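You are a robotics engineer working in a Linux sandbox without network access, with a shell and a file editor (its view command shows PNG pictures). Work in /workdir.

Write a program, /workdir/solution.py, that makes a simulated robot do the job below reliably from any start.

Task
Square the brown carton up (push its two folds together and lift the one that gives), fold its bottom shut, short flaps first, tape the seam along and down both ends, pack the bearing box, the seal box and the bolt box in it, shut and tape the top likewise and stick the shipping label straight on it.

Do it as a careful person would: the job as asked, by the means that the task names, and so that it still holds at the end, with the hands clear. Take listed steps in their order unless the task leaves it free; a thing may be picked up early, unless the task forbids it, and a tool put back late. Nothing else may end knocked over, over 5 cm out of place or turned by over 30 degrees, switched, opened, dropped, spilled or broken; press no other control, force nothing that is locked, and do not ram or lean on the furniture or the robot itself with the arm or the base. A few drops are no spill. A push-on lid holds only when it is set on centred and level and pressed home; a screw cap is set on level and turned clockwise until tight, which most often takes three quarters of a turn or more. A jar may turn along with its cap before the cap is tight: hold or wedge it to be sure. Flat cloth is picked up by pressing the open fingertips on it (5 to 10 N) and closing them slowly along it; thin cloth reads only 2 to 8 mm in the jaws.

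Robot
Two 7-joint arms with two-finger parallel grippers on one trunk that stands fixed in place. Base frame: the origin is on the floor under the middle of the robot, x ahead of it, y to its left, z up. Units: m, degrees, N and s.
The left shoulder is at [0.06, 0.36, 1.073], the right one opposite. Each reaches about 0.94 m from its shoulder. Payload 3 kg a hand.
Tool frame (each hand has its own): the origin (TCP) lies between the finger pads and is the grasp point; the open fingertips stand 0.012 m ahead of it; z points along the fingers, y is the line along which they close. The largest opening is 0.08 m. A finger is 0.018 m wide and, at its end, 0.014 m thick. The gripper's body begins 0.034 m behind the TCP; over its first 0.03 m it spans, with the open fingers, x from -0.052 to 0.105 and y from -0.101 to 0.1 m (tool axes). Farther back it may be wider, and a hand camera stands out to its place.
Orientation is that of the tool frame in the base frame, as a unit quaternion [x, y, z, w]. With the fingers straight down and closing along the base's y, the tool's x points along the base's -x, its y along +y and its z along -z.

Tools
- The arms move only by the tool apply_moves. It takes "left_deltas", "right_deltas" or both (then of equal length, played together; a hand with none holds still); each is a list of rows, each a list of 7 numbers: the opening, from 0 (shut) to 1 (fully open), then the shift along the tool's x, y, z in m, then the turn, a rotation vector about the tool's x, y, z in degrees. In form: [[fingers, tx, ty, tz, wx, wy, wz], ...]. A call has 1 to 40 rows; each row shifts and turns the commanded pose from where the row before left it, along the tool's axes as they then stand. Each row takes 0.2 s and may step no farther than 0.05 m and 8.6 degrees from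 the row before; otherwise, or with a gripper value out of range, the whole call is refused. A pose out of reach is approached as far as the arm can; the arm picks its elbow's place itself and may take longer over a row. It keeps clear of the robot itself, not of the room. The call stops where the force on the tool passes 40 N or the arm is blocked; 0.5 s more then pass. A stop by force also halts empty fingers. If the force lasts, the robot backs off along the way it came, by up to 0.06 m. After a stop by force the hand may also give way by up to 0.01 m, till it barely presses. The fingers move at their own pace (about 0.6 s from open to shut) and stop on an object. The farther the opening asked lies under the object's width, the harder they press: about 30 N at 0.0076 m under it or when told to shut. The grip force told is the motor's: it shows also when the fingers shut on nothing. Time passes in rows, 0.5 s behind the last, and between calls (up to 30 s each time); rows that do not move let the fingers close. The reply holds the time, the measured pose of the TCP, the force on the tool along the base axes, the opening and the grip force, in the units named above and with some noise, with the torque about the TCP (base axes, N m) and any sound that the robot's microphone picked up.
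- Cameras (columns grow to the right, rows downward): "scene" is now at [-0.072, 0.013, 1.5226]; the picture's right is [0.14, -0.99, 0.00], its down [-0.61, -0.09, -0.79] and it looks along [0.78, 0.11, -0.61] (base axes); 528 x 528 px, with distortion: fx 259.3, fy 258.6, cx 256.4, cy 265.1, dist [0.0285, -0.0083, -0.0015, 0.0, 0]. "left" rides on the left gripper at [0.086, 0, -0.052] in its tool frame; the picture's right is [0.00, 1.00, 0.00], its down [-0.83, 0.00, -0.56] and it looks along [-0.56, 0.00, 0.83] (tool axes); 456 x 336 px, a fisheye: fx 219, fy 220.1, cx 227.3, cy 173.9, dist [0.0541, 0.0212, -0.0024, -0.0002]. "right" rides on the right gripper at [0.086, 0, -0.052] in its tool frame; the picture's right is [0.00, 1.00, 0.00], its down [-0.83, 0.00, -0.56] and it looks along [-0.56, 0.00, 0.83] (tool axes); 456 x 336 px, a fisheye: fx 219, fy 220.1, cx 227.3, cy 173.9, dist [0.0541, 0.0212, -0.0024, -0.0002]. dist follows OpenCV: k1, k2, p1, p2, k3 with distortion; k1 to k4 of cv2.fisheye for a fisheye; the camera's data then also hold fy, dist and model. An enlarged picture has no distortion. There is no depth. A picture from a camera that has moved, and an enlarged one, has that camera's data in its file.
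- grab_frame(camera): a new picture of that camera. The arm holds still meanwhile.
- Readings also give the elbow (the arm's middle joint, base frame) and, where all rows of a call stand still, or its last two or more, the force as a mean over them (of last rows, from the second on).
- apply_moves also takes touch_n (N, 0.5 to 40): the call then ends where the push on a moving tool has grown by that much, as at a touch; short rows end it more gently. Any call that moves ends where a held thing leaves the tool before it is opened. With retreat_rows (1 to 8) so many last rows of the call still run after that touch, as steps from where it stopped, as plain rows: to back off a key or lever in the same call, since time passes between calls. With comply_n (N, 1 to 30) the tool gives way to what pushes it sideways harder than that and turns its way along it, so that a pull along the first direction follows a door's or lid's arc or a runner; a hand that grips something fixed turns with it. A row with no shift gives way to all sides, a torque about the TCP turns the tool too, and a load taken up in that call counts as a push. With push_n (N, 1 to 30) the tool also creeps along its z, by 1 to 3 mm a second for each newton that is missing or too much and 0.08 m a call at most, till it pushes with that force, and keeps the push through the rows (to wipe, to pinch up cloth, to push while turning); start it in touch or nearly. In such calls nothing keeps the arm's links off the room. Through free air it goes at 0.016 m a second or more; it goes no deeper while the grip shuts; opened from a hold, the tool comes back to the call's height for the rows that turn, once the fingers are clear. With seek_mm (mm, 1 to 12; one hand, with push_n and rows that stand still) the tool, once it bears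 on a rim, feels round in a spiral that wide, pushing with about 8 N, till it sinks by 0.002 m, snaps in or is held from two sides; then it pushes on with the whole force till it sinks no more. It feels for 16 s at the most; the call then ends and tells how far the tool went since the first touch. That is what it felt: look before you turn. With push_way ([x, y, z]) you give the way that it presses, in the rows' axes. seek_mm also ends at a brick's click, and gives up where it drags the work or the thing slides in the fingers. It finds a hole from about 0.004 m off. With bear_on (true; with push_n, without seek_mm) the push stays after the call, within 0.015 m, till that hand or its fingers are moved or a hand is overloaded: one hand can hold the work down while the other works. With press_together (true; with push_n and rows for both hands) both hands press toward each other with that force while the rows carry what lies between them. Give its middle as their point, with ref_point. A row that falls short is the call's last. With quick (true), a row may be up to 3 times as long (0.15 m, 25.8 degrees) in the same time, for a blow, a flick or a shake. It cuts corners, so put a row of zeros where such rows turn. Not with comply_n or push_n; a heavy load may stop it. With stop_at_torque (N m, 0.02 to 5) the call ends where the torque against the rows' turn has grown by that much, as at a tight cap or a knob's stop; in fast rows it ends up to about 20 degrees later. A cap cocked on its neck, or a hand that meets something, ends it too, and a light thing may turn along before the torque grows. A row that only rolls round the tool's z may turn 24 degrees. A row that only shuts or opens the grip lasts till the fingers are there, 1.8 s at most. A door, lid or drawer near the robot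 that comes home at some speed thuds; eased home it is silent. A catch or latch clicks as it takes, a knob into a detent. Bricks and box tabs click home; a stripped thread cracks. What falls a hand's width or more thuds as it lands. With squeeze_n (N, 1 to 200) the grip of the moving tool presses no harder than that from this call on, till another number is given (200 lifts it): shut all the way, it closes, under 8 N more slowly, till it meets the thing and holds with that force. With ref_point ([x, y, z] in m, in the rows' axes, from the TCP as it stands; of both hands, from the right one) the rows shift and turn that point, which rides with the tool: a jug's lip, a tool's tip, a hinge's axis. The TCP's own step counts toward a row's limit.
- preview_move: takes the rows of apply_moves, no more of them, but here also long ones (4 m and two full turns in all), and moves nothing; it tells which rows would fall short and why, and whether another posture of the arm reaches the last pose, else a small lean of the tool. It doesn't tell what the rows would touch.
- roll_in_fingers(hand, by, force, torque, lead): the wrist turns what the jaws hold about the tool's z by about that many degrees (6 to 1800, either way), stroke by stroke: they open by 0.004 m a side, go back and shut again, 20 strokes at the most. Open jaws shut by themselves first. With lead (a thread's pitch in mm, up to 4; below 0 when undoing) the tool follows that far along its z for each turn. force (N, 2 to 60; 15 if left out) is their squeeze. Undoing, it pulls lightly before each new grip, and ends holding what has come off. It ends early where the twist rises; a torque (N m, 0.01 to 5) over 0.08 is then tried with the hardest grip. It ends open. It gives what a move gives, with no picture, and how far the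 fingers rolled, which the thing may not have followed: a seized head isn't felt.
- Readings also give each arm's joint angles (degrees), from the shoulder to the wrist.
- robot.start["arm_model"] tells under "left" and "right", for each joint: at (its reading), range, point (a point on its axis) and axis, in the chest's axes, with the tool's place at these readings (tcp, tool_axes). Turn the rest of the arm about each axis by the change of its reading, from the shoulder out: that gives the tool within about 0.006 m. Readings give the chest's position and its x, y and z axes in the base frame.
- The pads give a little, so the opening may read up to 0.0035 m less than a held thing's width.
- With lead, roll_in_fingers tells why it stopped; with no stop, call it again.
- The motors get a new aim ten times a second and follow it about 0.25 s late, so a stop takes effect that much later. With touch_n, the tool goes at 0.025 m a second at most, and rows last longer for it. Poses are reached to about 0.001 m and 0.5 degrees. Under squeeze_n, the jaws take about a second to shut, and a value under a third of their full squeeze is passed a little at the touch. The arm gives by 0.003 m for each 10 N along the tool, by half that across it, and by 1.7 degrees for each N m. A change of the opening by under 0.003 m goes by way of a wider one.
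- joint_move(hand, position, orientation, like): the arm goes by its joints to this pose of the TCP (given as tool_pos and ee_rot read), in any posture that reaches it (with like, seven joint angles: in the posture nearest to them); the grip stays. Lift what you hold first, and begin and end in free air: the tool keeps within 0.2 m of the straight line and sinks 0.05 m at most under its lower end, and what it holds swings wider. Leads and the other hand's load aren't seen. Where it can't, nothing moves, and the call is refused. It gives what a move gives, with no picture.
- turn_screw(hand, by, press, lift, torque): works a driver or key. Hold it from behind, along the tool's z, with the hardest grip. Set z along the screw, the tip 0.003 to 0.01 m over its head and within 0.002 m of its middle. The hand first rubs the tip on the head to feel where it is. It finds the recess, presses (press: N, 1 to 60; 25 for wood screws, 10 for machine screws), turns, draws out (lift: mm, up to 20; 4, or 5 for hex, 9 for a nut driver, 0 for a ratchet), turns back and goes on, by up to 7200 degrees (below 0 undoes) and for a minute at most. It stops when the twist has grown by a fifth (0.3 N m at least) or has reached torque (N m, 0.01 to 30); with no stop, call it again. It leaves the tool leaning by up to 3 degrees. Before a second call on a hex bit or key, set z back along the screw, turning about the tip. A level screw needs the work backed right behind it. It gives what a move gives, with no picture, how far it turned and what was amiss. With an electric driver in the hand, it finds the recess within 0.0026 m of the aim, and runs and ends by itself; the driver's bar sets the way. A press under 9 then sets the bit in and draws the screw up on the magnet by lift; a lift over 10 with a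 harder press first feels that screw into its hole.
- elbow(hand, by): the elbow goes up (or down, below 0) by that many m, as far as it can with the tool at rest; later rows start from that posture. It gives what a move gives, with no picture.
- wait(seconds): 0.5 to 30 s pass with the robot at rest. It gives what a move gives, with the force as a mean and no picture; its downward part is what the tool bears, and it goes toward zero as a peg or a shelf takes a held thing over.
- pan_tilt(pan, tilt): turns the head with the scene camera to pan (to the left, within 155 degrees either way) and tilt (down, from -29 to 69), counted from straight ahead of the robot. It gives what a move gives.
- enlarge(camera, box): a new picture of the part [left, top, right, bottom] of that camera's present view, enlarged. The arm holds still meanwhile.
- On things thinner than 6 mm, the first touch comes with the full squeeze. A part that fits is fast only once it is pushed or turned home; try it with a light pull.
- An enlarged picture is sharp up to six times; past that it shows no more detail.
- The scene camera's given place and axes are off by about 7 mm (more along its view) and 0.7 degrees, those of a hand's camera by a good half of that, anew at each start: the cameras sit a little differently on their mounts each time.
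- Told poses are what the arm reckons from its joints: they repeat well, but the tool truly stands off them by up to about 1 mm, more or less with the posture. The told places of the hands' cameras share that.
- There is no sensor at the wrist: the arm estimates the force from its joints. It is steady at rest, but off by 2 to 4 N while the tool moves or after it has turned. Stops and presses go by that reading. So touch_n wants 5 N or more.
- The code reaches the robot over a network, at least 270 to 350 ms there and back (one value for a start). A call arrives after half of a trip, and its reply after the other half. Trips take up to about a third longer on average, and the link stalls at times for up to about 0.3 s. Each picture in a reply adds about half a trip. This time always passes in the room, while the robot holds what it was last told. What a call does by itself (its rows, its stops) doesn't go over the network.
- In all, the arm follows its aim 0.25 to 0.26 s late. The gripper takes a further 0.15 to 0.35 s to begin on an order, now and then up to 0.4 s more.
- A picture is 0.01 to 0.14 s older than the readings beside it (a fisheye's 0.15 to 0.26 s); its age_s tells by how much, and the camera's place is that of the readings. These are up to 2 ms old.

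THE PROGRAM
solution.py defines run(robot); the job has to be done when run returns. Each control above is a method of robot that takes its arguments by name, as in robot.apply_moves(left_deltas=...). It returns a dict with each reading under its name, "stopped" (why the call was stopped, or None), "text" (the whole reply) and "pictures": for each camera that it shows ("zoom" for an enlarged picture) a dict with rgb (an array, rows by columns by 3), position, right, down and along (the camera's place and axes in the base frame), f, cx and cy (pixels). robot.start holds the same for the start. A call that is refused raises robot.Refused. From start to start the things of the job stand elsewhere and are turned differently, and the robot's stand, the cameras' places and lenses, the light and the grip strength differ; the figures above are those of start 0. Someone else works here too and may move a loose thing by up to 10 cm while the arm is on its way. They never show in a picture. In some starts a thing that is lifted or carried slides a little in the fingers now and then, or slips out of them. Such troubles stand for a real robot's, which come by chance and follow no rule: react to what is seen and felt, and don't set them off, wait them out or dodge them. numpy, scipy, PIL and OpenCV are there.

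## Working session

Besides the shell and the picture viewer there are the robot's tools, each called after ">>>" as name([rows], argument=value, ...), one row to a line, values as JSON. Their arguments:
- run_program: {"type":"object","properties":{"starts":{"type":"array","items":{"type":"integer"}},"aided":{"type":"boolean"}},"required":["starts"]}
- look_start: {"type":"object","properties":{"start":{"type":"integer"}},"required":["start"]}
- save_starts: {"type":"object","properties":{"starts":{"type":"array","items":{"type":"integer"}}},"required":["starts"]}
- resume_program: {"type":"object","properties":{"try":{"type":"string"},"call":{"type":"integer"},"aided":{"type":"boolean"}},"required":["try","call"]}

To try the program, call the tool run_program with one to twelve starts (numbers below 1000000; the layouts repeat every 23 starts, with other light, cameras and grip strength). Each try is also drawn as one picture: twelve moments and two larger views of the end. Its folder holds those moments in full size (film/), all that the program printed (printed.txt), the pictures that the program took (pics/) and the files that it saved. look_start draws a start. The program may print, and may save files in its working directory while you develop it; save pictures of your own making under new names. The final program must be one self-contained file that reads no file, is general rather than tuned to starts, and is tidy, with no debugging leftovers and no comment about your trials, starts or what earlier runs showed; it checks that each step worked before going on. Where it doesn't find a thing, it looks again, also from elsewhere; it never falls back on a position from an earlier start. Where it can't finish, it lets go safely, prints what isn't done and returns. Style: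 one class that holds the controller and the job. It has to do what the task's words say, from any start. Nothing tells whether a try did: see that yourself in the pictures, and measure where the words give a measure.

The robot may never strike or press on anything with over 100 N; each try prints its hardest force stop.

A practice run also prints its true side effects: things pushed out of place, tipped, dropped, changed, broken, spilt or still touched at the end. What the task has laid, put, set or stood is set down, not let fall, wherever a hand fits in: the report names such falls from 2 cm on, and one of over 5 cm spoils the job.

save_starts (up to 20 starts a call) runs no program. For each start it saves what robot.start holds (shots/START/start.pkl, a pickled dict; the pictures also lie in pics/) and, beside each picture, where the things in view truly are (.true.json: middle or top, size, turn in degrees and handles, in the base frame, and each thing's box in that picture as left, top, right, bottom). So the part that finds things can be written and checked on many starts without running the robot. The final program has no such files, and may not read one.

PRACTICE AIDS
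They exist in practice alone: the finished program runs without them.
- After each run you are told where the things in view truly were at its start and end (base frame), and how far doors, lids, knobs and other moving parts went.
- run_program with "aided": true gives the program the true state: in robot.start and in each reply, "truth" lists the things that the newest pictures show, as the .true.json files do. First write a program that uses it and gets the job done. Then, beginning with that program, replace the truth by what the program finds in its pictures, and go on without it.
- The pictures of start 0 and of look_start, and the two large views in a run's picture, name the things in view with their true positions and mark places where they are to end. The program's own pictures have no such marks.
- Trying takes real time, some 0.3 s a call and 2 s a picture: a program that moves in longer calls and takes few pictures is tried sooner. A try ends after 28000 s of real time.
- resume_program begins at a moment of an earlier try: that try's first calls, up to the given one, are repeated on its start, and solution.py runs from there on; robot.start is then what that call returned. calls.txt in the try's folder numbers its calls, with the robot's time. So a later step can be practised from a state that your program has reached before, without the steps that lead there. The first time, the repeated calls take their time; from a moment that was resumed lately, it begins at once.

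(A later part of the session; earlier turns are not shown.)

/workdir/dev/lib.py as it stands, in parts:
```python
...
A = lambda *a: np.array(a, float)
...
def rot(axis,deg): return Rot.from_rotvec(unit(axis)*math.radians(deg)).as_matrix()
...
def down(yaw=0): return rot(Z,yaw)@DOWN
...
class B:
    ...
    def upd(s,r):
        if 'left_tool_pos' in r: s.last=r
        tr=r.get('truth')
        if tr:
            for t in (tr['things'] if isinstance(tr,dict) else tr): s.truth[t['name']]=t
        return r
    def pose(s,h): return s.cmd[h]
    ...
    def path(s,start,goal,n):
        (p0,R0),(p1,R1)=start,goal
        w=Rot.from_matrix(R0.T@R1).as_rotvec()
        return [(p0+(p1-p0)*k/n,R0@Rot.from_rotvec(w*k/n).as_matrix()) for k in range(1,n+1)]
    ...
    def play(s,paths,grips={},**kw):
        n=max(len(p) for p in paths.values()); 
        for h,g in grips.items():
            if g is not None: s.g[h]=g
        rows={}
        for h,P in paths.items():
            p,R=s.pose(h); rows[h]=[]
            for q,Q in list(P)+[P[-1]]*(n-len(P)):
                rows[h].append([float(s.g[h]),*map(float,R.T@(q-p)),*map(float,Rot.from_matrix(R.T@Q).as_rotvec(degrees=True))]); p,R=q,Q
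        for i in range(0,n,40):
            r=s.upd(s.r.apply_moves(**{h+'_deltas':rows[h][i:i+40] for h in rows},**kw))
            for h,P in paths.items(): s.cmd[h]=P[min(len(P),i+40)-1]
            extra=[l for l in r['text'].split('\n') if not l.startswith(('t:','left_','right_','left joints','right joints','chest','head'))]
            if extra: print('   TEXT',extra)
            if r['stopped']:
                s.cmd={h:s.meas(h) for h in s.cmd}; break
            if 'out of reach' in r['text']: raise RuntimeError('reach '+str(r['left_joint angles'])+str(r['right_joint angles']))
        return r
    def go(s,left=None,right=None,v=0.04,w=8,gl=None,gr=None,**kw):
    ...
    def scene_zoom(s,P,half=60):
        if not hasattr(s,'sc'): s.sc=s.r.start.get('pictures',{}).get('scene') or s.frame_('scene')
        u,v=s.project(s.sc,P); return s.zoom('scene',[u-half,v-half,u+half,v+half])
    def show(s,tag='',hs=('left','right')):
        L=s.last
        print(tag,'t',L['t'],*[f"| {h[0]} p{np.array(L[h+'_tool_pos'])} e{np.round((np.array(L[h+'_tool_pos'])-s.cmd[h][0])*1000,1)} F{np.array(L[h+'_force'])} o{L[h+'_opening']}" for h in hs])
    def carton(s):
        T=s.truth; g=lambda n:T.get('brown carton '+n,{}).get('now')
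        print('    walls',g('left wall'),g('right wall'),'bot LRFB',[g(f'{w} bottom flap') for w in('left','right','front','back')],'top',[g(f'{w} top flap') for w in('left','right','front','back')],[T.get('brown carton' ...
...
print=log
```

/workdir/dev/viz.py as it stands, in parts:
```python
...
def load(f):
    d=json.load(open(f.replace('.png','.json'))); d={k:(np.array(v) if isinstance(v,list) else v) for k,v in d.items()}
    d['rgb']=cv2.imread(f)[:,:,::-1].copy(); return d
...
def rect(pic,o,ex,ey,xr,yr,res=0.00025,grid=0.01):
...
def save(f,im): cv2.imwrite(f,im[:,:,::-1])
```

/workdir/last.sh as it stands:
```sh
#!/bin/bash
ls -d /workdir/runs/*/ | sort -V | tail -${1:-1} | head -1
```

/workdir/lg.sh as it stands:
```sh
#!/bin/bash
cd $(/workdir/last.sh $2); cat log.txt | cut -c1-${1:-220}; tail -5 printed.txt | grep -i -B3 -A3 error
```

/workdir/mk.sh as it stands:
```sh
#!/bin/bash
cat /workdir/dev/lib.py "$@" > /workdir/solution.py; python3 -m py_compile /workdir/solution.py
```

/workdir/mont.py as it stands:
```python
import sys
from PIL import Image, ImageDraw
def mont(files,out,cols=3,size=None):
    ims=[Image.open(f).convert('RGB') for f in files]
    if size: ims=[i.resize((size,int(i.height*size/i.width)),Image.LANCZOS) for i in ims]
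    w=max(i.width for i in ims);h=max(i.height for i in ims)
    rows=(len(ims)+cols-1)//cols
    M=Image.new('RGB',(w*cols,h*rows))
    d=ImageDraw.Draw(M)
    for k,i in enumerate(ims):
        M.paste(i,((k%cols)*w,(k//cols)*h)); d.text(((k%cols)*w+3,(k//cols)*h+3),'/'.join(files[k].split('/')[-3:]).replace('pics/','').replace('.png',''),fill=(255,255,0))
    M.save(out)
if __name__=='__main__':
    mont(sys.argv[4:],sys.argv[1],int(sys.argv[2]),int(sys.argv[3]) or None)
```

>>> resume_program(try="017_start9", call=6, aided=true)

```text
start 9: the program ran to its end; ended at 111 s after 11 calls; force stops 0; side effects: none; picture: runs/018_start9/film.png
truly, at the start (base frame, m): bearing box middle [0.65, 0.34, 0.752], turned -93.0 degrees; brown carton inside top [0.685, 0.06, 0.818], turned -90.0 degrees; seal box middle [0.66, 0.24, 0.75], turned -86.0 degrees; bolt box middle [0.91, 0.175, 0.757], turned -93.0 degrees; shipping label middle [0.815, 0.335, 0.815], turned -90.0 degrees; brown carton back bottom flap middle [0.641, -0.09, 0.751], turned to 0.0 degrees (shut 90.0, open 0.0); brown carton right bottom flap middle [0.645, -0.12, 0.744], turned to -0.0 degrees (shut 90.0, open 0.0); brown carton front bottom flap middle [0.641, 0.06, 0.742], turned to 0.0 degrees (shut 90.0, open 0.0); brown carton left bottom flap middle [0.645, 0.09, 0.748], turned to 0.0 degrees (shut 90.0, open 0.0); brown carton back wall middle [0.73, -0.09, 0.751], turned to 178.0 degrees (shut 90.0, open 0.0); brown carton left wall middle [0.73, 0.09, 0.748], turned to 2.0 degrees (shut 90.0, open 0.0); brown carton back top flap middle [0.819, -0.09, 0.751], turned to 0.0 degrees (shut 90.0, open 0.0); brown carton front top flap middle [0.819, 0.06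, 0.742], turned to 0.0 degrees (shut 90.0, open 0.0); brown carton left top flap middle [0.815, 0.09, 0.748], turned to 0.0 degrees (shut 90.0, open 0.0); blue tape gun middle [0.754, -0.356, 0.769], turned 10.0 degrees
truly, at the end (base frame, m): brown carton middle [0.73, 0.011, 0.742], turned -90.0 degrees; bearing box middle [0.65, 0.34, 0.752], turned -93.0 degrees; brown carton inside top [0.685, 0.011, 0.819], turned -90.0 degrees; seal box middle [0.66, 0.24, 0.75], turned -86.0 degrees; bolt box middle [0.91, 0.175, 0.757], turned -93.0 degrees; shipping label middle [0.815, 0.335, 0.815], turned -90.0 degrees; brown carton left wall middle [0.73, 0.107, 0.818], turned to 81.3 degrees (shut 90.0, open 0.0); brown carton right wall middle [0.73, -0.107, 0.818], turned to 81.3 degrees (shut 90.0, open 0.0); brown carton left top flap middle [0.815, 0.107, 0.818], turned to 0.0 degrees (shut 90.0, open 0.0); brown carton left bottom flap middle [0.645, 0.107, 0.818], turned to 0.0 degrees (shut 90.0, open 0.0); brown carton right bottom flap middle [0.645, -0.107, 0.817], turned to 0.0 degrees (shut 90.0, open 0.0); brown carton right top flap middle [0.815, -0.107, 0.817], turned to 0.0 degrees (shut 90.0, open 0.0); brown carton back wall middle [0.73, -0.011, 0.894], turned to 98.7 degrees (shut 90.0, open 0.0); brown carton back top flap middle [0.819, -0.011, 0.894], turned to 0.0 degrees (shut 90.0, open 0.0); brown carton back bottom flap middle [0.641, -0.011, 0.894], turned to 0.0 degrees (shut 90.0, open 0.0); blue tape gun middle [0.754, -0.356, 0.769], turned 10.0 degrees
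truly, parts that move: brown carton back bottom flap turns from 90 (shut) to 0 (open) degrees: 0 at the start, 0 to 0 on the way, 0 at the end; brown carton right bottom flap turns from 90 (shut) to 0 (open) degrees: -0 at the start, -0 to -0 on the way, 0 at the end; brown carton front bottom flap turns from 90 (shut) to 0 (open) degrees: 0 at the start, 0 to 0 on the way, 0 at the end; brown carton left bottom flap turns from 90 (shut) to 0 (open) degrees: 0 at the start, 0 to 0 on the way, 0 at the end; brown carton back wall turns from 90 (shut) to 0 (open) degrees: 178 at the start, 45 to 178 on the way, 98.7 at the end; brown carton left wall turns from 90 (shut) to 0 (open) degrees: 2 at the start, 2 to 135 on the way, 81.3 at the end; brown carton back top flap turns from 90 (shut) to 0 (open) degrees: 0 at the start, 0 to 0 on the way, 0 at the end; brown carton front top flap turns from 90 (shut) to 0 (open) degrees: 0 at the start, 0 to 0 on the way, -0 at the end
```

```bash
cd /workdir; ./lg.sh 200
```

```text
 t 46.6 | l p[0.7339 0.0783 0.8989] e[3.9 7.2 5.4] F[-2.9 22.1 11.2] o0.0481 | r p[ 0.7312 -0.1102  0.8937] e[ 1.2 -8.4 -2.1] F[  0.3 -17.4   1.2] o0.0481
123 t 48.1 | l p[0.7305 0.0834 0.8913] e[0.5 0.7 0.5] F[-2.5  7.4  5.4] o0.0481 | r p[ 0.7302 -0.1134  0.893 ] e[ 0.2 -0.  -0.1] F[ 0.2 -2.1  5.3] o0.0481
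    walls 133.0 None bot LRFB [0.0, 0.0, 0.0, 0.0] top [0.0, None, 0.0, 0.0] [None, None, None]
114 t 49.5 | l p[0.7304 0.0934 0.8856] e[ 0.4 -0.5 -0.4] F[-2.3  4.8  4. ] o0.0481 | r p[ 0.7296 -0.125   0.8876] e[-0.4 -0.4 -0.6] F[1.6 0.  3.5] o0.0481
    walls 119.4 None bot LRFB [0.0, 0.0, 0.0, 0.0] top [0.0, None, 0.0, 0.0] [None, None, None]
105 t 51.0 | l p[0.7304 0.1049 0.8796] e[ 0.4  0.1 -0.1] F[-2.6  5.7  4.2] o0.0481 | r p[ 0.7298 -0.1348  0.8813] e[-0.2  0.6 -0.6] F[-0.1  1.9  7.4] o0.0481
    walls 109.7 None bot LRFB [0.0, 0.0, 0.0, 0.0] top [0.0, None, 0.0, 0.0] [None, None, None]
96 t 52.5 | l p[0.7299 0.1143 0.8724] e[-0.1 -0.8  0. ] F[-2.4  4.9  3.1] o0.0481 | r p[ 0.7295 -0.1453  0.8736] e[-0.5  0.3 -0.8] F[0.1 0.5 4.4] o0.0481
    walls 81.3 None bot LRFB [0.0, 0.0, -0.0, 0.0] top [0.0, None, -0.0, 0.0] [None, None, None]
87 t 54.1 | l p[0.7306 0.1244 0.8643] e[ 0.6 -0.4  0.3] F[-3.2  6.5  4. ] o0.0481 | r p[ 0.7301 -0.1555  0.8662] e[ 0.1 -0.4  0.5] F[0.6 0.7 4.5] o0.0481
    walls 81.3 None bot LRFB [0.0, 0.0, 0.0, 0.0] top [0.0, None, -0.0, 0.0] [None, None, None]
    walls 81.3 None bot LRFB [0.0, 0.0, 0.0, 0.0] top [0.0, None, -0.0, 0.0] [None, None, None]
 t 58.6 | l p[0.7304 0.165  0.894 ] e[0.4 0.2 0. ] F[-2.5  5.5  3.3] o0.0481 | r p[ 0.7293 -0.1952  0.8955] e[-0.7 -0.1 -0.2] F[0.8 0.4 5.4] o0.0481
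    walls 81.3 None bot LRFB [0.0, 0.0, 0.0, 0.0] top [0.0, None, -0.0, 0.0] [None, None, None]
 t 64.5 | l p[0.7304 0.165  0.894 ] e[0.4 0.2 0. ] F[-2.5  5.5  3.5] o0.0481 | r p[ 0.7293 -0.1952  0.8955] e[-0.7 -0.1 -0.2] F[ 0.  -0.1  5.5] o0.0481
    walls 81.3 None bot LRFB [0.0, 0.0, 0.0, 0.0] top [0.0, None, -0.0, 0.0] [None, None, None]
 t 80.4 | l p[0.7304 0.165  0.894 ] e[0.4 0.2 0. ] F[-2.7  6.8  3.2] o0.0481 | r p[ 0.7293 -0.1952  0.8955] e[-0.7 -0.1 -0.2] F[ 3.3 -0.6  3.8] o0.0481
    walls 81.3 None bot LRFB [0.0, 0.0, 0.0, 0.0] top [0.0, None, -0.0, 0.0] [None, None, None]
 t 111.3 | l p[0.7304 0.165  0.894 ] e[0.4 0.2 0. ] F[-2.2  6.4  3. ] o0.0481 | r p[ 0.7293 -0.1952  0.8955] e[-0.7 -0.1 -0.2] F[-0.8  1.   5.1] o0.0481
    walls 81.3 None bot LRFB [0.0, 0.0, 0.0, 0.0] top [0.0, None, -0.0, 0.0] [None, None, None]
```

```bash
cd /workdir; cat runs/018*/calls.txt; cat > dev/e7.py <<'E'
def run(robot):
    b=B(robot); x=0.73
    b.go(left=b.pose('left')[0]+A(0,0.1,0.1),right=b.pose('right')[0]+A(0,0,0.08)); b.carton()
    ang=lambda:b.truth['brown carton left wall']['now']
    def top(a,press): return A(x,-0.04-0.15*math.cos(math.radians(a)),0.7436+0.15*math.sin(math.radians(a))+0.0036+0.012-press)
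    for goal,hold in((90,0),(100,0),(100,10),(110,0),(110,10),(75,0),(60,0)):
        a0=ang()
        b.go(right=(top(a0,-0.01),down(90)),v=0.02); b.go(right=top(a0,0.004),v=0.005); b.show('pressed',['right'])
        b.go(right=[top(a,0.004) for a in np.linspace(a0,goal,8)[1:]],v=0.01); b.show('dragged',['right']); a1=ang()
        if hold: b.upd(robot.wait(seconds=hold))
        b.go(right=top(goal,-0.004),v=0.002); b.go(right=top(90,-0.02)); print('goal',goal,hold,'from',a0,'got',a1,'rest',ang())
E
./mk.sh dev/sq2.py dev/e7.py
```

```text
1 3.1 s apply_moves
2 5.1 s apply_moves
3 6.8 s apply_moves
4 8.8 s apply_moves
5 17.8 s apply_moves
6 20.7 s apply_moves
7 46.6 s wait
8 48.1 s apply_moves
9 49.5 s apply_moves
10 51.0 s apply_moves
11 52.5 s apply_moves
12 54.1 s apply_moves
13 55.8 s apply_moves
14 58.6 s wait
15 64.5 s wait
16 80.4 s wait
17 111.3 s wait
```

>>> resume_program(try="018_start9", call=13, aided=true)

```text
start 9: the program ran to its end; ended at 136 s after 38 calls; force stops 0; side effects: none; picture: runs/019_start9/film.png
truly, at the start (base frame, m): bearing box middle [0.65, 0.34, 0.752], turned -93.0 degrees; brown carton inside top [0.685, 0.06, 0.818], turned -90.0 degrees; seal box middle [0.66, 0.24, 0.75], turned -86.0 degrees; bolt box middle [0.91, 0.175, 0.757], turned -93.0 degrees; shipping label middle [0.815, 0.335, 0.815], turned -90.0 degrees; brown carton back bottom flap middle [0.641, -0.09, 0.751], turned to 0.0 degrees (shut 90.0, open 0.0); brown carton right bottom flap middle [0.645, -0.12, 0.744], turned to -0.0 degrees (shut 90.0, open 0.0); brown carton front bottom flap middle [0.641, 0.06, 0.742], turned to 0.0 degrees (shut 90.0, open 0.0); brown carton left bottom flap middle [0.645, 0.09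, 0.748], turned to 0.0 degrees (shut 90.0, open 0.0); brown carton back wall middle [0.73, -0.09, 0.751], turned to 178.0 degrees (shut 90.0, open 0.0); brown carton left wall middle [0.73, 0.09, 0.748], turned to 2.0 degrees (shut 90.0, open 0.0); brown carton back top flap middle [0.819, -0.09, 0.751], turned to 0.0 degrees (shut 90.0, open 0.0); brown carton front top flap middle [0.819, 0.06, 0.742], turned to 0.0 degrees (shut 90.0, open 0.0); brown carton left top flap middle [0.815, 0.09, 0.748], turned to 0.0 degrees (shut 90.0, open 0.0); blue tape gun middle [0.754, -0.356, 0.769], turned 10.0 degrees
truly, at the end (base frame, m): brown carton middle [0.729, 0.021, 0.742], turned -90.0 degrees; bearing box middle [0.65, 0.34, 0.752], turned -93.0 degrees; brown carton inside top [0.685, 0.021, 0.818], turned -90.0 degrees; seal box middle [0.66, 0.24, 0.75], turned -86.0 degrees; bolt box middle [0.91, 0.175, 0.757], turned -93.0 degrees; shipping label middle [0.815, 0.335, 0.815], turned -90.0 degrees; brown carton back wall middle [0.729, -0.05, 0.877], turned to 118.5 degrees (shut 90.0, open 0.0); brown carton back top flap middle [0.818, -0.051, 0.877], turned to 0.0 degrees (shut 90.0, open 0.0); brown carton back bottom flap middle [0.64, -0.05, 0.877], turned to 0.0 degrees (shut 90.0, open 0.0); brown carton right wall middle [0.729, -0.121, 0.809], turned to 61.5 degrees (shut 90.0, open 0.0); brown carton right top flap middle [0.814, -0.122, 0.809], turned to 0.0 degrees (shut 90.0, open 0.0); brown carton right bottom flap middle [0.644, -0.121, 0.809], turned to 0.0 degrees (shut 90.0, open 0.0); brown carton left wall middle [0.73, 0.092, 0.811], turned to 61.5 degrees (shut 90.0, open 0.0); brown carton left top flap middle [0.815, 0.092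, 0.811], turned to 0.0 degrees (shut 90.0, open 0.0); brown carton left bottom flap middle [0.645, 0.093, 0.811], turned to 0.0 degrees (shut 90.0, open 0.0); brown carton front top flap middle [0.818, 0.021, 0.742], turned to 0.1 degrees (shut 90.0, open 0.0)
truly, parts that move: brown carton back bottom flap turns from 90 (shut) to 0 (open) degrees: 0 at the start, 0 to 0 on the way, 0 at the end; brown carton right bottom flap turns from 90 (shut) to 0 (open) degrees: -0 at the start, -0 to -0 on the way, 0 at the end; brown carton front bottom flap turns from 90 (shut) to 0 (open) degrees: 0 at the start, 0 to 0 on the way, 0 at the end; brown carton left bottom flap turns from 90 (shut) to 0 (open) degrees: 0 at the start, 0 to 0 on the way, 0 at the end; brown carton back wall turns from 90 (shut) to 0 (open) degrees: 178 at the start, 45 to 178 on the way, 118.5 at the end; brown carton left wall turns from 90 (shut) to 0 (open) degrees: 2 at the start, 2 to 135 on the way, 61.5 at the end; brown carton back top flap turns from 90 (shut) to 0 (open) degrees: 0 at the start, 0 to 0 on the way, 0 at the end; brown carton front top flap turns from 90 (shut) to 0 (open) degrees: 0 at the start, 0 to 0.1 on the way, 0.1 at the end
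```

```bash
cd /workdir; ./lg.sh 200
```

```text
    walls 81.3 81.3 bot LRFB [0.0, 0.0, None, 0.0] top [0.0, 0.0, None, 0.0] [[0.73, 0.011, 0.742], -90.0, 0]
pressed t 61.4 | r p[ 0.7311 -0.0616  0.9077] e[1.1 1.1 4.2] F[-2.7 -0.4 12.4] o0.0478
dragged t 63.7 | r p[ 0.7313 -0.0385  0.9096] e[1.3 1.5 4.4] F[-3.9  0.4 14.3] o0.0478
goal 90 0 from 81.3 got 90.2 rest 89.8
pressed t 69.2 | r p[ 0.7311 -0.0388  0.9095] e[1.1 1.7 4.3] F[-4.5  1.9 14.9] o0.0478
dragged t 71.5 | r p[ 0.7311 -0.0123  0.9071] e[1.1 1.7 4.2] F[ 2.7 -0.1 12.9] o0.0478
goal 100 0 from 89.8 got 100.4 rest 92.4
pressed t 76.7 | r p[ 0.731  -0.0316  0.9092] e[1.  2.1 4.1] F[-2.3  1.6 16. ] o0.0478
dragged t 79.1 | r p[ 0.731  -0.012   0.9071] e[1.  2.  4.2] F[-0.6 -0.4 11.9] o0.0478
goal 100 10 from 92.4 got 100.4 rest 91.9
pressed t 95.5 | r p[ 0.7311 -0.0335  0.9093] e[1.1 1.5 4.2] F[ 1.1  1.5 14.7] o0.0478
dragged t 97.7 | r p[0.731  0.0131 0.8998] e[1.  1.8 3.6] F[ 0.3  3.4 12.7] o0.0478
goal 110 0 from 91.9 got 110.6 rest 93.0
pressed t 103.2 | r p[ 0.731  -0.0308  0.9094] e[1.  1.3 4.4] F[-2.2 -1.1 13.9] o0.0478
dragged t 105.5 | r p[0.7312 0.0134 0.9001] e[1.2 2.1 3.9] F[ 0.   2.7 11.5] o0.0478
goal 110 10 from 93.0 got 110.3 rest 93.0
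pressed t 121.9 | r p[ 0.7308 -0.0305  0.9093] e[0.8 1.6 4.3] F[-0.2  0.5 12.1] o0.0481
dragged t 124.2 | r p[ 0.7311 -0.0789  0.9039] e[ 1.1 -0.1  3.8] F[-2.  -0.3 12. ] o0.0481
goal 75 0 from 93.0 got 74.1 rest 74.2
pressed t 130.2 | r p[ 0.7313 -0.0812  0.9036] e[ 1.3 -0.4  4.1] F[-1.5 -0.1 14. ] o0.0478
dragged t 132.5 | r p[ 0.7307 -0.1149  0.884 ] e[ 0.7  0.1 -1.1] F[0.4 0.3 5. ] o0.0481
goal 60 0 from 74.2 got 55.6 rest 61.5
```

```bash
cd /workdir
sed -n 13,22p runs/019*/calls.txt; cat > dev/box.py <<'E'
L,W,H,FL,TH=0.21,0.15,0.101,0.075,0.0036
def play2(b,P,**kw): return b.play({'left':[p[0] for p in P],'right':[p[1] for p in P]},**kw)
def tip_pose(tip,R,edge=(0,0)):
    """pose that puts a point of the fingertip's end face (edge: tool x, y) at tip"""
    return np.asarray(tip,float)-R@A(edge[0],edge[1],0.012),R
def clamp(c,e,up,half,lean=45):
    """both hands on the walls at c+-e*half (left at +e); up: where the wrists go in the wall's plane"""
    out=[]
    for s in(1,-1):
        o=s*e; z=-(o*math.sin(math.radians(lean))+up*math.cos(math.radians(lean))); xx=o*math.cos(math.radians(lean))-up*math.sin(math.radians(lean))
        R=np.column_stack([xx,np.cross(z,xx),z]); out.append(tip_pose(c+o*half,R,(-0.009,0)))
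    return out
E
cat > dev/e8.py <<'E'
def run(robot):
    b=B(robot); c=A(0.73,0.012,0.8186); hl=L/2+TH
    up=lambda p:rot(Y,p)@Z
    b.go(left=(A(0.68,0.2,1.0),down(-90)),right=(A(0.68,-0.18,1.0),down(90)),gl=1,gr=1)
    def go2(P,**kw): b.go(left=P[0],right=P[1],**kw)
    go2(clamp(c+A(0,0,0.12),Y,up(-45),hl+0.03)); go2(clamp(c+A(0,0,0.005),Y,up(-45),hl+0.02),v=0.02); go2(clamp(c+A(0,0,0.005),Y,up(-45),hl-0.005),v=0.005); b.show('clamped'); b.carton()
    b.scene_zoom(c,70)
    c1=A(0.66,-0.04,0.8655)
    def at(k,dz,half=hl-0.005):
        Q=rot(Y,90*k); return clamp(c+(c1-c)*k+A(0,0,dz)+Q@A(0,0,0.005),Y,Q@up(-45),half)
    go2(at(0,0.03),v=0.01); b.carton()
    play2(b,[at(k,0.03+0.04*math.sin(math.pi*k)) for k in np.linspace(0,1,19)[1:]]); b.carton(); b.show('tipped')
    go2(at(1,0.004),v=0.01); go2(at(1,0),v=0.002); b.show('down'); b.scene_zoom(c1,70)
    go2(at(1,0,hl+0.02),v=0.005); b.carton(); go2(clamp(c1+A(0,0,0.2),Y,up(0),hl+0.04)); b.scene_zoom(c1,70); b.carton()
    for k,t in b.truth.items():
        if 'wall' in k or k=='brown carton': print(t)
    print(b.last['left_joint angles'],b.last['right_joint angles'])
E
./mk.sh dev/box.py dev/e8.py
```

```text
13 55.8 s apply_moves
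14 57.4 s apply_moves
15 59.9 s apply_moves
16 61.4 s apply_moves
17 63.7 s apply_moves
18 65.4 s apply_moves
19 66.5 s apply_moves
20 67.7 s apply_moves
21 69.2 s apply_moves
22 71.5 s apply_moves
```

>>> resume_program(try="019_start9", call=19, aided=true)

```text
start 9: the program ran to its end; ended at 95 s after 14 calls; force stops 0; side effects: none; picture: runs/020_start9/film.png
truly, at the start (base frame, m): bearing box middle [0.65, 0.34, 0.752], turned -93.0 degrees; brown carton inside top [0.685, 0.06, 0.818], turned -90.0 degrees; seal box middle [0.66, 0.24, 0.75], turned -86.0 degrees; bolt box middle [0.91, 0.175, 0.757], turned -93.0 degrees; shipping label middle [0.815, 0.335, 0.815], turned -90.0 degrees; brown carton back bottom flap middle [0.641, -0.09, 0.751], turned to 0.0 degrees (shut 90.0, open 0.0); brown carton right bottom flap middle [0.645, -0.12, 0.744], turned to -0.0 degrees (shut 90.0, open 0.0); brown carton front bottom flap middle [0.641, 0.06, 0.742], turned to 0.0 degrees (shut 90.0, open 0.0); brown carton left bottom flap middle [0.645, 0.09, 0.748], turned to 0.0 degrees (shut 90.0, open 0.0); brown carton back wall middle [0.73, -0.09, 0.751], turned to 178.0 degrees (shut 90.0, open 0.0); brown carton left wall middle [0.73, 0.09, 0.748], turned to 2.0 degrees (shut 90.0, open 0.0); brown carton back top flap middle [0.819, -0.09, 0.751], turned to 0.0 degrees (shut 90.0, open 0.0); brown carton front top flap middle [0.819, 0.06, 0.742], turned to 0.0 degrees (shut 90.0, open 0.0); brown carton left top flap middle [0.815, 0.09, 0.748], turned to 0.0 degrees (shut 90.0, open 0.0); blue tape gun middle [0.754, -0.356, 0.769], turned 10.0 degrees
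truly, at the end (base frame, m): brown carton middle [0.581, -0.039, 0.866], turned -90.0 degrees; bearing box middle [0.65, 0.34, 0.752], turned -93.0 degrees; seal box middle [0.66, 0.24, 0.75], turned -86.0 degrees; bolt box middle [0.91, 0.175, 0.757], turned -93.0 degrees; shipping label middle [0.815, 0.335, 0.815], turned -90.0 degrees; brown carton left bottom flap middle [0.659, 0.068, 0.951], turned to 0.0 degrees (shut 90.0, open 0.0); brown carton right bottom flap middle [0.657, -0.146, 0.951], turned to 0.0 degrees (shut 90.0, open 0.0); brown carton left wall middle [0.659, 0.068, 0.866], turned to 90.2 degrees (shut 90.0, open 0.0); brown carton right wall middle [0.657, -0.146, 0.866], turned to 90.2 degrees (shut 90.0, open 0.0); brown carton back bottom flap middle [0.735, -0.039, 0.955], turned to 0.0 degrees (shut 90.0, open 0.0); brown carton front bottom flap middle [0.581, -0.039, 0.955], turned to 0.0 degrees (shut 90.0, open 0.0); brown carton back wall middle [0.735, -0.039, 0.866], turned to 89.8 degrees (shut 90.0, open 0.0); brown carton left top flap middle [0.659, 0.068, 0.782], turned to 0.0 degrees (shut 90.0, open 0.0); brown carton right top flap middle [0.657, -0.146, 0.782], turned to 0.0 degrees (shut 90.0, open 0.0); brown carton back top flap middle [0.734, -0.039, 0.778], turned to 1.6 degrees (shut 90.0, open 0.0); brown carton front top flap middle [0.582, -0.039, 0.778], turned to 0.5 degrees (shut 90.0, open 0.0)
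truly, parts that move: brown carton back bottom flap turns from 90 (shut) to 0 (open) degrees: 0 at the start, 0 to 0 on the way, 0 at the end; brown carton right bottom flap turns from 90 (shut) to 0 (open) degrees: -0 at the start, -0 to -0 on the way, 0 at the end; brown carton front bottom flap turns from 90 (shut) to 0 (open) degrees: 0 at the start, 0 to 0 on the way, 0 at the end; brown carton left bottom flap turns from 90 (shut) to 0 (open) degrees: 0 at the start, 0 to 0 on the way, 0 at the end; brown carton back wall turns from 90 (shut) to 0 (open) degrees: 178 at the start, 88.6 to 178 on the way, 89.8 at the end; brown carton left wall turns from 90 (shut) to 0 (open) degrees: 2 at the start, 2 to 91.4 on the way, 90.2 at the end; brown carton back top flap turns from 90 (shut) to 0 (open) degrees: 0 at the start, 0 to 2.5 on the way, 1.6 at the end; brown carton front top flap turns from 90 (shut) to 0 (open) degrees: 0 at the start, 0 to 0.5 on the way, 0.5 at the end
```

```bash
cd /workdir; ./lg.sh 260; python3 mont.py /tmp/m.png 4 450 $(./last.sh)pics/*zoom.png
```

```text
   TEXT ['the left forearm leant on something, up to 11 N', 'stops so far: 1', 'stopped in row 8 (left hand): the arm was blocked; the commanded pose is now the measured one']
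   TEXT ['the left forearm leant on something, up to 24 N', 'stops so far: 2', 'stopped in row 2 (left hand): the arm was blocked (forearm on something outside); the commanded pose is now the measured one']
   TEXT ['the left forearm leant on something, up to 10 N', 'stops so far: 2']
clamped t 78.7 | l p[0.7287 0.1365 0.8248] e[ 0.2  6.1 -0.3] F[-2.4 14.9  8.5] o0.08 | r p[ 0.7305 -0.1101  0.828 ] e[ 2.  -3.7  2.9] F[ 2.  -5.5 10.8] o0.0798
    walls 90.3 90.3 bot LRFB [0.0, 0.0, 0.0, 0.0] top [0.0, 0.0, None, 0.0] [[0.733, 0.013, 0.742], -90.0, 0]
   TEXT ['stops so far: 2']
    walls 91.0 90.9 bot LRFB [0.0, 0.0, 0.0, 0.0] top [0.0, 0.0, None, 0.0] [[0.732, 0.013, 0.77], -91.0, 1]
   TEXT ['stops so far: 2']
    walls 91.4 91.4 bot LRFB [0.0, 0.0, 0.0, 0.0] top [0.0, 0.0, None, 0.0] [[0.582, -0.04, 0.894], -90.0, 91]
tipped t 85.8 | l p[0.6673 0.0844 0.8953] e[ 0.8  6.  -1.7] F[-0.8 11.8  3.9] o0.08 | r p[ 0.6684 -0.1624  0.8968] e[ 1.9 -4.  -0.2] F[-2.3 -7.9  8.2] o0.08
   TEXT ['stops so far: 2']
   TEXT ['stops so far: 2']
down t 88.6 | l p[0.6678 0.0839 0.8691] e[1.3 5.5 2.1] F[-1.1 10.9  9.4] o0.08 | r p[ 0.6686 -0.163   0.8689] e[ 2.1 -4.6  1.9] F[ -2.3 -11.   10.7] o0.08
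   TEXT ['stops so far: 2']
    walls 90.2 90.2 bot LRFB [0.0, 0.0, 0.0, 0.0] top [0.0, 0.0, 0.5, 1.6] [[0.581, -0.039, 0.866], -90.0, 90]
   TEXT ['stops so far: 2']
    walls 90.2 90.2 bot LRFB [0.0, 0.0, 0.0, 0.0] top [0.0, 0.0, 0.5, 1.6] [[0.581, -0.039, 0.866], -90.0, 90]
{'name': 'brown carton', 'centre': [0.581, -0.039, 0.866], 'size': [0.21, 0.101, 0.004], 'yaw': -90.0, 'tilt': 90, 'foot_top_z': [0.816, 0.917]}
{'name': 'brown carton back wall', 'centre': [0.735, -0.039, 0.866], 'moves': 'turns', 'axis': [0.0, 0.0, 1.0], 'pivot': [0.732, -0.144, 0.866], 'now': 89.8, 'shut_open': [90.0, 0.0]}
{'name': 'brown carton right wall', 'centre': [0.657, -0.146, 0.866], 'moves': 'turns', 'axis': [0.0, 0.0, 1.0], 'pivot': [0.582, -0.144, 0.866], 'now': 90.2, 'shut_open': [90.0, 0.0]}
{'name': 'brown carton left wall', 'centre': [0.659, 0.068, 0.866], 'moves': 'turns', 'axis': [0.0, 0.0, 1.0], 'pivot': [0.734, 0.066, 0.866], 'now': 90.2, 'shut_open': [90.0, 0.0]}
[-35.7, 21.2, 53.2, 109.1, 34.9, 51.4, -96.9] [-33.5, 15.6, 40.8, 109.6, 40.6, 60.5, -105.4]
```

View /tmp/m.png

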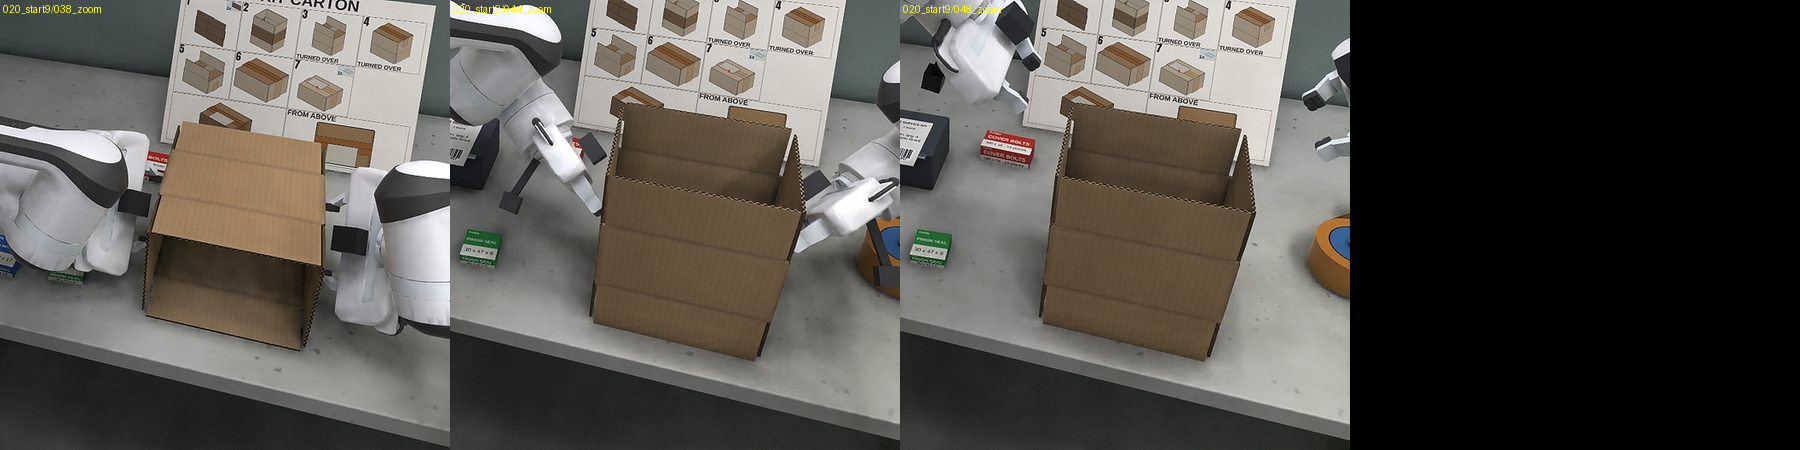

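```bash
cd /workdir; ls $(./last.sh)film; cat $(./last.sh)calls.txt | tail -16
```

```text
00_54s.png
01_60s.png
02_60s.png
03_65s.png
04_72s.png
05_79s.png
06_79s.png
07_79s.png
08_86s.png
09_92s.png
10_92s.png
11_95s.png
18 65.4 s apply_moves
19 66.5 s apply_moves
20 69.1 s apply_moves
21 71.9 s apply_moves
22 73.1 s apply_moves
23 78.7 s apply_moves
24 79.1 s grab_frame
25 79.7 s enlarge
26 81.3 s apply_moves
27 85.8 s apply_moves
28 87.3 s apply_moves
29 88.6 s apply_moves
30 89.0 s enlarge
31 91.8 s apply_moves
32 94.3 s apply_moves
33 94.6 s enlarge
```

View /workdir/runs/020_start9/film.png

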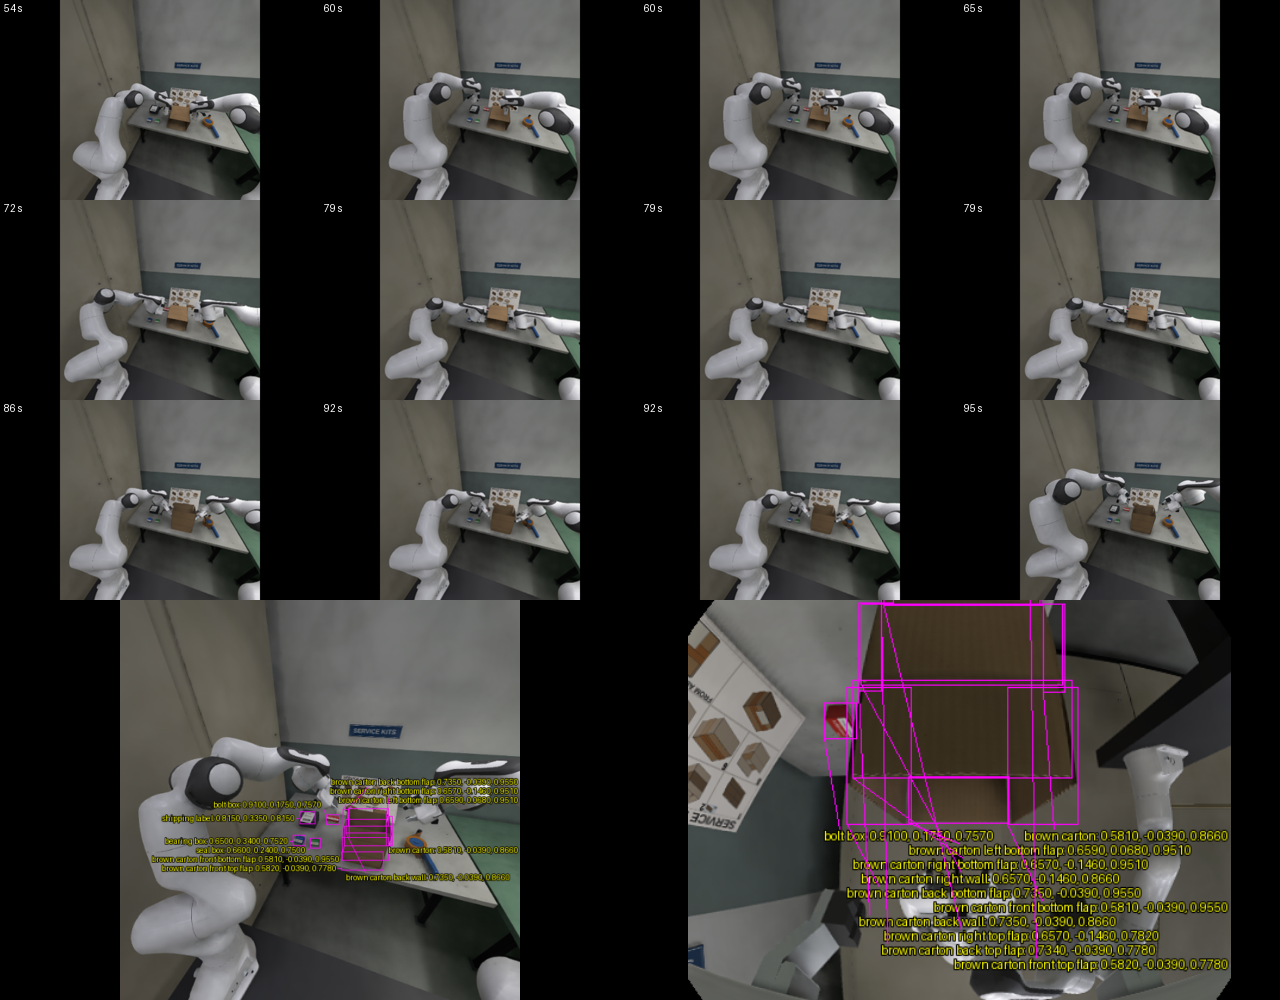

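```bash
cd /workdir; python3 - <<'E'
s=open('dev/lib.py').read()
s=s.replace("""            if extra: print('   TEXT',extra)
""","""            extra=[l for l in extra if not l.startswith('stops so far')]
            if extra: print('   TEXT',extra); s.arms()
            s.ymax=max(getattr(s,'ymax',0),r['left_elbow'][1])
""")
s=s.replace("    def carton(s):","""    def arms(s,tag=''): print('   ',tag,*[f"{h[0]} q{np.round(s.last[h+'_joint angles']).astype(int)} el{np.array(s.last[h+'_elbow'])}" for h in('left','right')])
    def carton(s):""")
open('dev/lib.py','w').write(s)
E
cat > /tmp/w.py <<'E'
import sys; sys.path.insert(0,'/workdir/dev')
from viz import *
import glob
ims=[]
for k in range(12):
    f=glob.glob(f'/workdir/shots/{k}/pics/*scene.png')[0]; p=load(f)
    im=rect(p,np.array([0,0,0.74]),np.array([0,-1.,0]),np.array([1.,0,0]),(-0.9,0.9),(0.4,1.35),res=0.003,grid=0.1)
    cv2.putText(im,str(k),(300,40),0,0.8,(255,0,0),2); ims.append(im)
save('/tmp/m.png',np.vstack([np.hstack(ims[i:i+3]) for i in range(0,12,3)]))
E
python3 /tmp/w.py; cat > dev/e9.py <<'E'
def run(robot):
    b=B(robot); c=A(0.73,0.012,0.8186); hl=L/2+TH
    up=lambda p:rot(Y,p)@Z
    def go2(P,**kw): b.go(left=P[0],right=P[1],**kw)
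    b.arms()
    go2(clamp(c+A(0,0,0.12),Y,up(-45),hl+0.03)); b.arms()
    r=b.upd(robot.elbow(hand='left',by=0.1)); print(r['text']); b.arms()
    go2(clamp(c+A(0,0,0.12),Y,up(-45),hl+0.03)); b.arms()
    go2(clamp(c+A(0,0,0.005),Y,up(-45),hl+0.02),v=0.02); b.arms()
    print(robot.preview_move(left_deltas=[[1,0,0,-0.1,0,0,20]])['text'])
E
./mk.sh dev/box.py dev/e9.py
```

```text
(no output)
```

>>> resume_program(try="020_start9", call=20, aided=true)

```text
start 9: the program ran to its end; ended at 79 s after 5 calls; force stops 0; side effects: none; picture: runs/021_start9/film.png
truly, at the start (base frame, m): bearing box middle [0.65, 0.34, 0.752], turned -93.0 degrees; brown carton inside top [0.685, 0.06, 0.818], turned -90.0 degrees; seal box middle [0.66, 0.24, 0.75], turned -86.0 degrees; bolt box middle [0.91, 0.175, 0.757], turned -93.0 degrees; shipping label middle [0.815, 0.335, 0.815], turned -90.0 degrees; brown carton back bottom flap middle [0.641, -0.09, 0.751], turned to 0.0 degrees (shut 90.0, open 0.0); brown carton right bottom flap middle [0.645, -0.12, 0.744], turned to -0.0 degrees (shut 90.0, open 0.0); brown carton front bottom flap middle [0.641, 0.06, 0.742], turned to 0.0 degrees (shut 90.0, open 0.0); brown carton left bottom flap middle [0.645, 0.09, 0.748], turned to 0.0 degrees (shut 90.0, open 0.0); brown carton back wall middle [0.73, -0.09, 0.751], turned to 178.0 degrees (shut 90.0, open 0.0); brown carton left wall middle [0.73, 0.09, 0.748], turned to 2.0 degrees (shut 90.0, open 0.0); brown carton back top flap middle [0.819, -0.09, 0.751], turned to 0.0 degrees (shut 90.0, open 0.0); brown carton front top flap middle [0.819, 0.06, 0.742], turned to 0.0 degrees (shut 90.0, open 0.0); brown carton left top flap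 middle [0.815, 0.09, 0.748], turned to 0.0 degrees (shut 90.0, open 0.0); blue tape gun middle [0.754, -0.356, 0.769], turned 10.0 degrees
truly, at the end (base frame, m): brown carton middle [0.73, 0.011, 0.742], turned -90.0 degrees; bearing box middle [0.65, 0.34, 0.752], turned -93.0 degrees; seal box middle [0.66, 0.24, 0.75], turned -86.0 degrees; bolt box middle [0.91, 0.175, 0.757], turned -93.0 degrees; shipping label middle [0.815, 0.335, 0.815], turned -90.0 degrees; brown carton right wall middle [0.73, -0.096, 0.819], turned to 89.8 degrees (shut 90.0, open 0.0); brown carton left wall middle [0.73, 0.118, 0.819], turned to 89.8 degrees (shut 90.0, open 0.0); brown carton right bottom flap middle [0.645, -0.096, 0.818], turned to 0.0 degrees (shut 90.0, open 0.0); brown carton left bottom flap middle [0.645, 0.118, 0.819], turned to 0.0 degrees (shut 90.0, open 0.0); brown carton right top flap middle [0.815, -0.096, 0.818], turned to 0.0 degrees (shut 90.0, open 0.0); brown carton left top flap middle [0.815, 0.118, 0.819], turned to 0.0 degrees (shut 90.0, open 0.0); brown carton back wall middle [0.73, 0.011, 0.895], turned to 90.2 degrees (shut 90.0, open 0.0); brown carton back bottom flap middle [0.641, 0.011, 0.895], turned to 0.0 degrees (shut 90.0, open 0.0); brown carton back top flap middle [0.819, 0.011, 0.895], turned to 0.0 degrees (shut 90.0, open 0.0); brown carton front bottom flap middle [0.641, 0.011, 0.742], turned to 0.0 degrees (shut 90.0, open 0.0); brown carton front top flap middle [0.819, 0.011, 0.742], turned to 0.1 degrees (shut 90.0, open 0.0)
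truly, parts that move: brown carton back bottom flap turns from 90 (shut) to 0 (open) degrees: 0 at the start, 0 to 0 on the way, 0 at the end; brown carton right bottom flap turns from 90 (shut) to 0 (open) degrees: -0 at the start, -0 to -0 on the way, 0 at the end; brown carton front bottom flap turns from 90 (shut) to 0 (open) degrees: 0 at the start, 0 to 0 on the way, 0 at the end; brown carton left bottom flap turns from 90 (shut) to 0 (open) degrees: 0 at the start, 0 to 0 on the way, 0 at the end; brown carton back wall turns from 90 (shut) to 0 (open) degrees: 178 at the start, 90.2 to 178 on the way, 90.2 at the end; brown carton left wall turns from 90 (shut) to 0 (open) degrees: 2 at the start, 2 to 89.8 on the way, 89.8 at the end; brown carton back top flap turns from 90 (shut) to 0 (open) degrees: 0 at the start, 0 to 0 on the way, 0 at the end; brown carton front top flap turns from 90 (shut) to 0 (open) degrees: 0 at the start, 0 to 0.1 on the way, 0.1 at the end
```

```bash
cd /workdir; ./lg.sh 260
```

```text
     l q[ -6  21  23 103 -10  58 -70] el[0.2461 0.3471 1.341 ] r q[  3  21  15 101  -6  58 -70] el[ 0.2479 -0.3288  1.3381]
   TEXT ['the left forearm leant on something, up to 10 N']
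     l q[ -48   60   70  119   17   -4 -139] el[0.309  0.5221 1.208 ] r q[ -44   59   71  116   34   -5 -153] el[ 0.3189 -0.5022  1.2129]
     l q[ -48   60   70  119   17   -4 -139] el[0.309  0.5221 1.208 ] r q[ -44   59   71  116   34   -5 -153] el[ 0.3189 -0.5022  1.2129]
t: 74.9
left_tool_pos: [0.7284, 0.1664, 0.9397]
left_ee_rot: [0.708, 0.501, 0.002, 0.499]
left_force: [-1.2, 5.7, 6.2]
left_torque: [0.43, 0.25, -0.22]
left_opening: 0.08
left_grip_force: 0.1
left_joint angles: [-19.6, 32.1, 36.5, 109.8, 91.9, 23.0, -186.9]
left_elbow: [0.2881, 0.3889, 1.3049]
right_tool_pos: [0.7271, -0.1413, 0.9407]
right_ee_rot: [0.708, -0.499, 0.0, -0.5]
right_force: [3.0, -1.0, 5.4]
right_torque: [-0.37, 0.6, 0.36]
right_opening: 0.08
right_grip_force: 0.0
right_joint angles: [-44.0, 58.7, 70.5, 116.3, 34.3, -5.3, -153.3]
right_elbow: [0.319, -0.502, 1.214]
the left forearm leant on something, up to 11 N
chest position: [0.0, -0.0001, 1.0731]
chest axes: [[1.0, 0.0, 0.0], [0.0, 1.0, 0.0001], [0.0, -0.0001, 1.0]]
head pan, tilt: [15.6, 32.0]
     l q[ -20   32   36  110   92   23 -187] el[0.2881 0.3889 1.3049] r q[ -44   59   70  116   34   -5 -153] el[ 0.319 -0.502  1.214]
     l q[ -20   32   37  110   92   23 -187] el[0.288  0.3881 1.3051] r q[ -44   59   70  116   34   -5 -153] el[ 0.3179 -0.502   1.2139]
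     l q[ -16   47   34  103  102   22 -205] el[0.3399 0.3929 1.2379] r q[ -40   77   66  111   24  -11 -158] el[ 0.349  -0.506   1.1131]
every row is in reach
```

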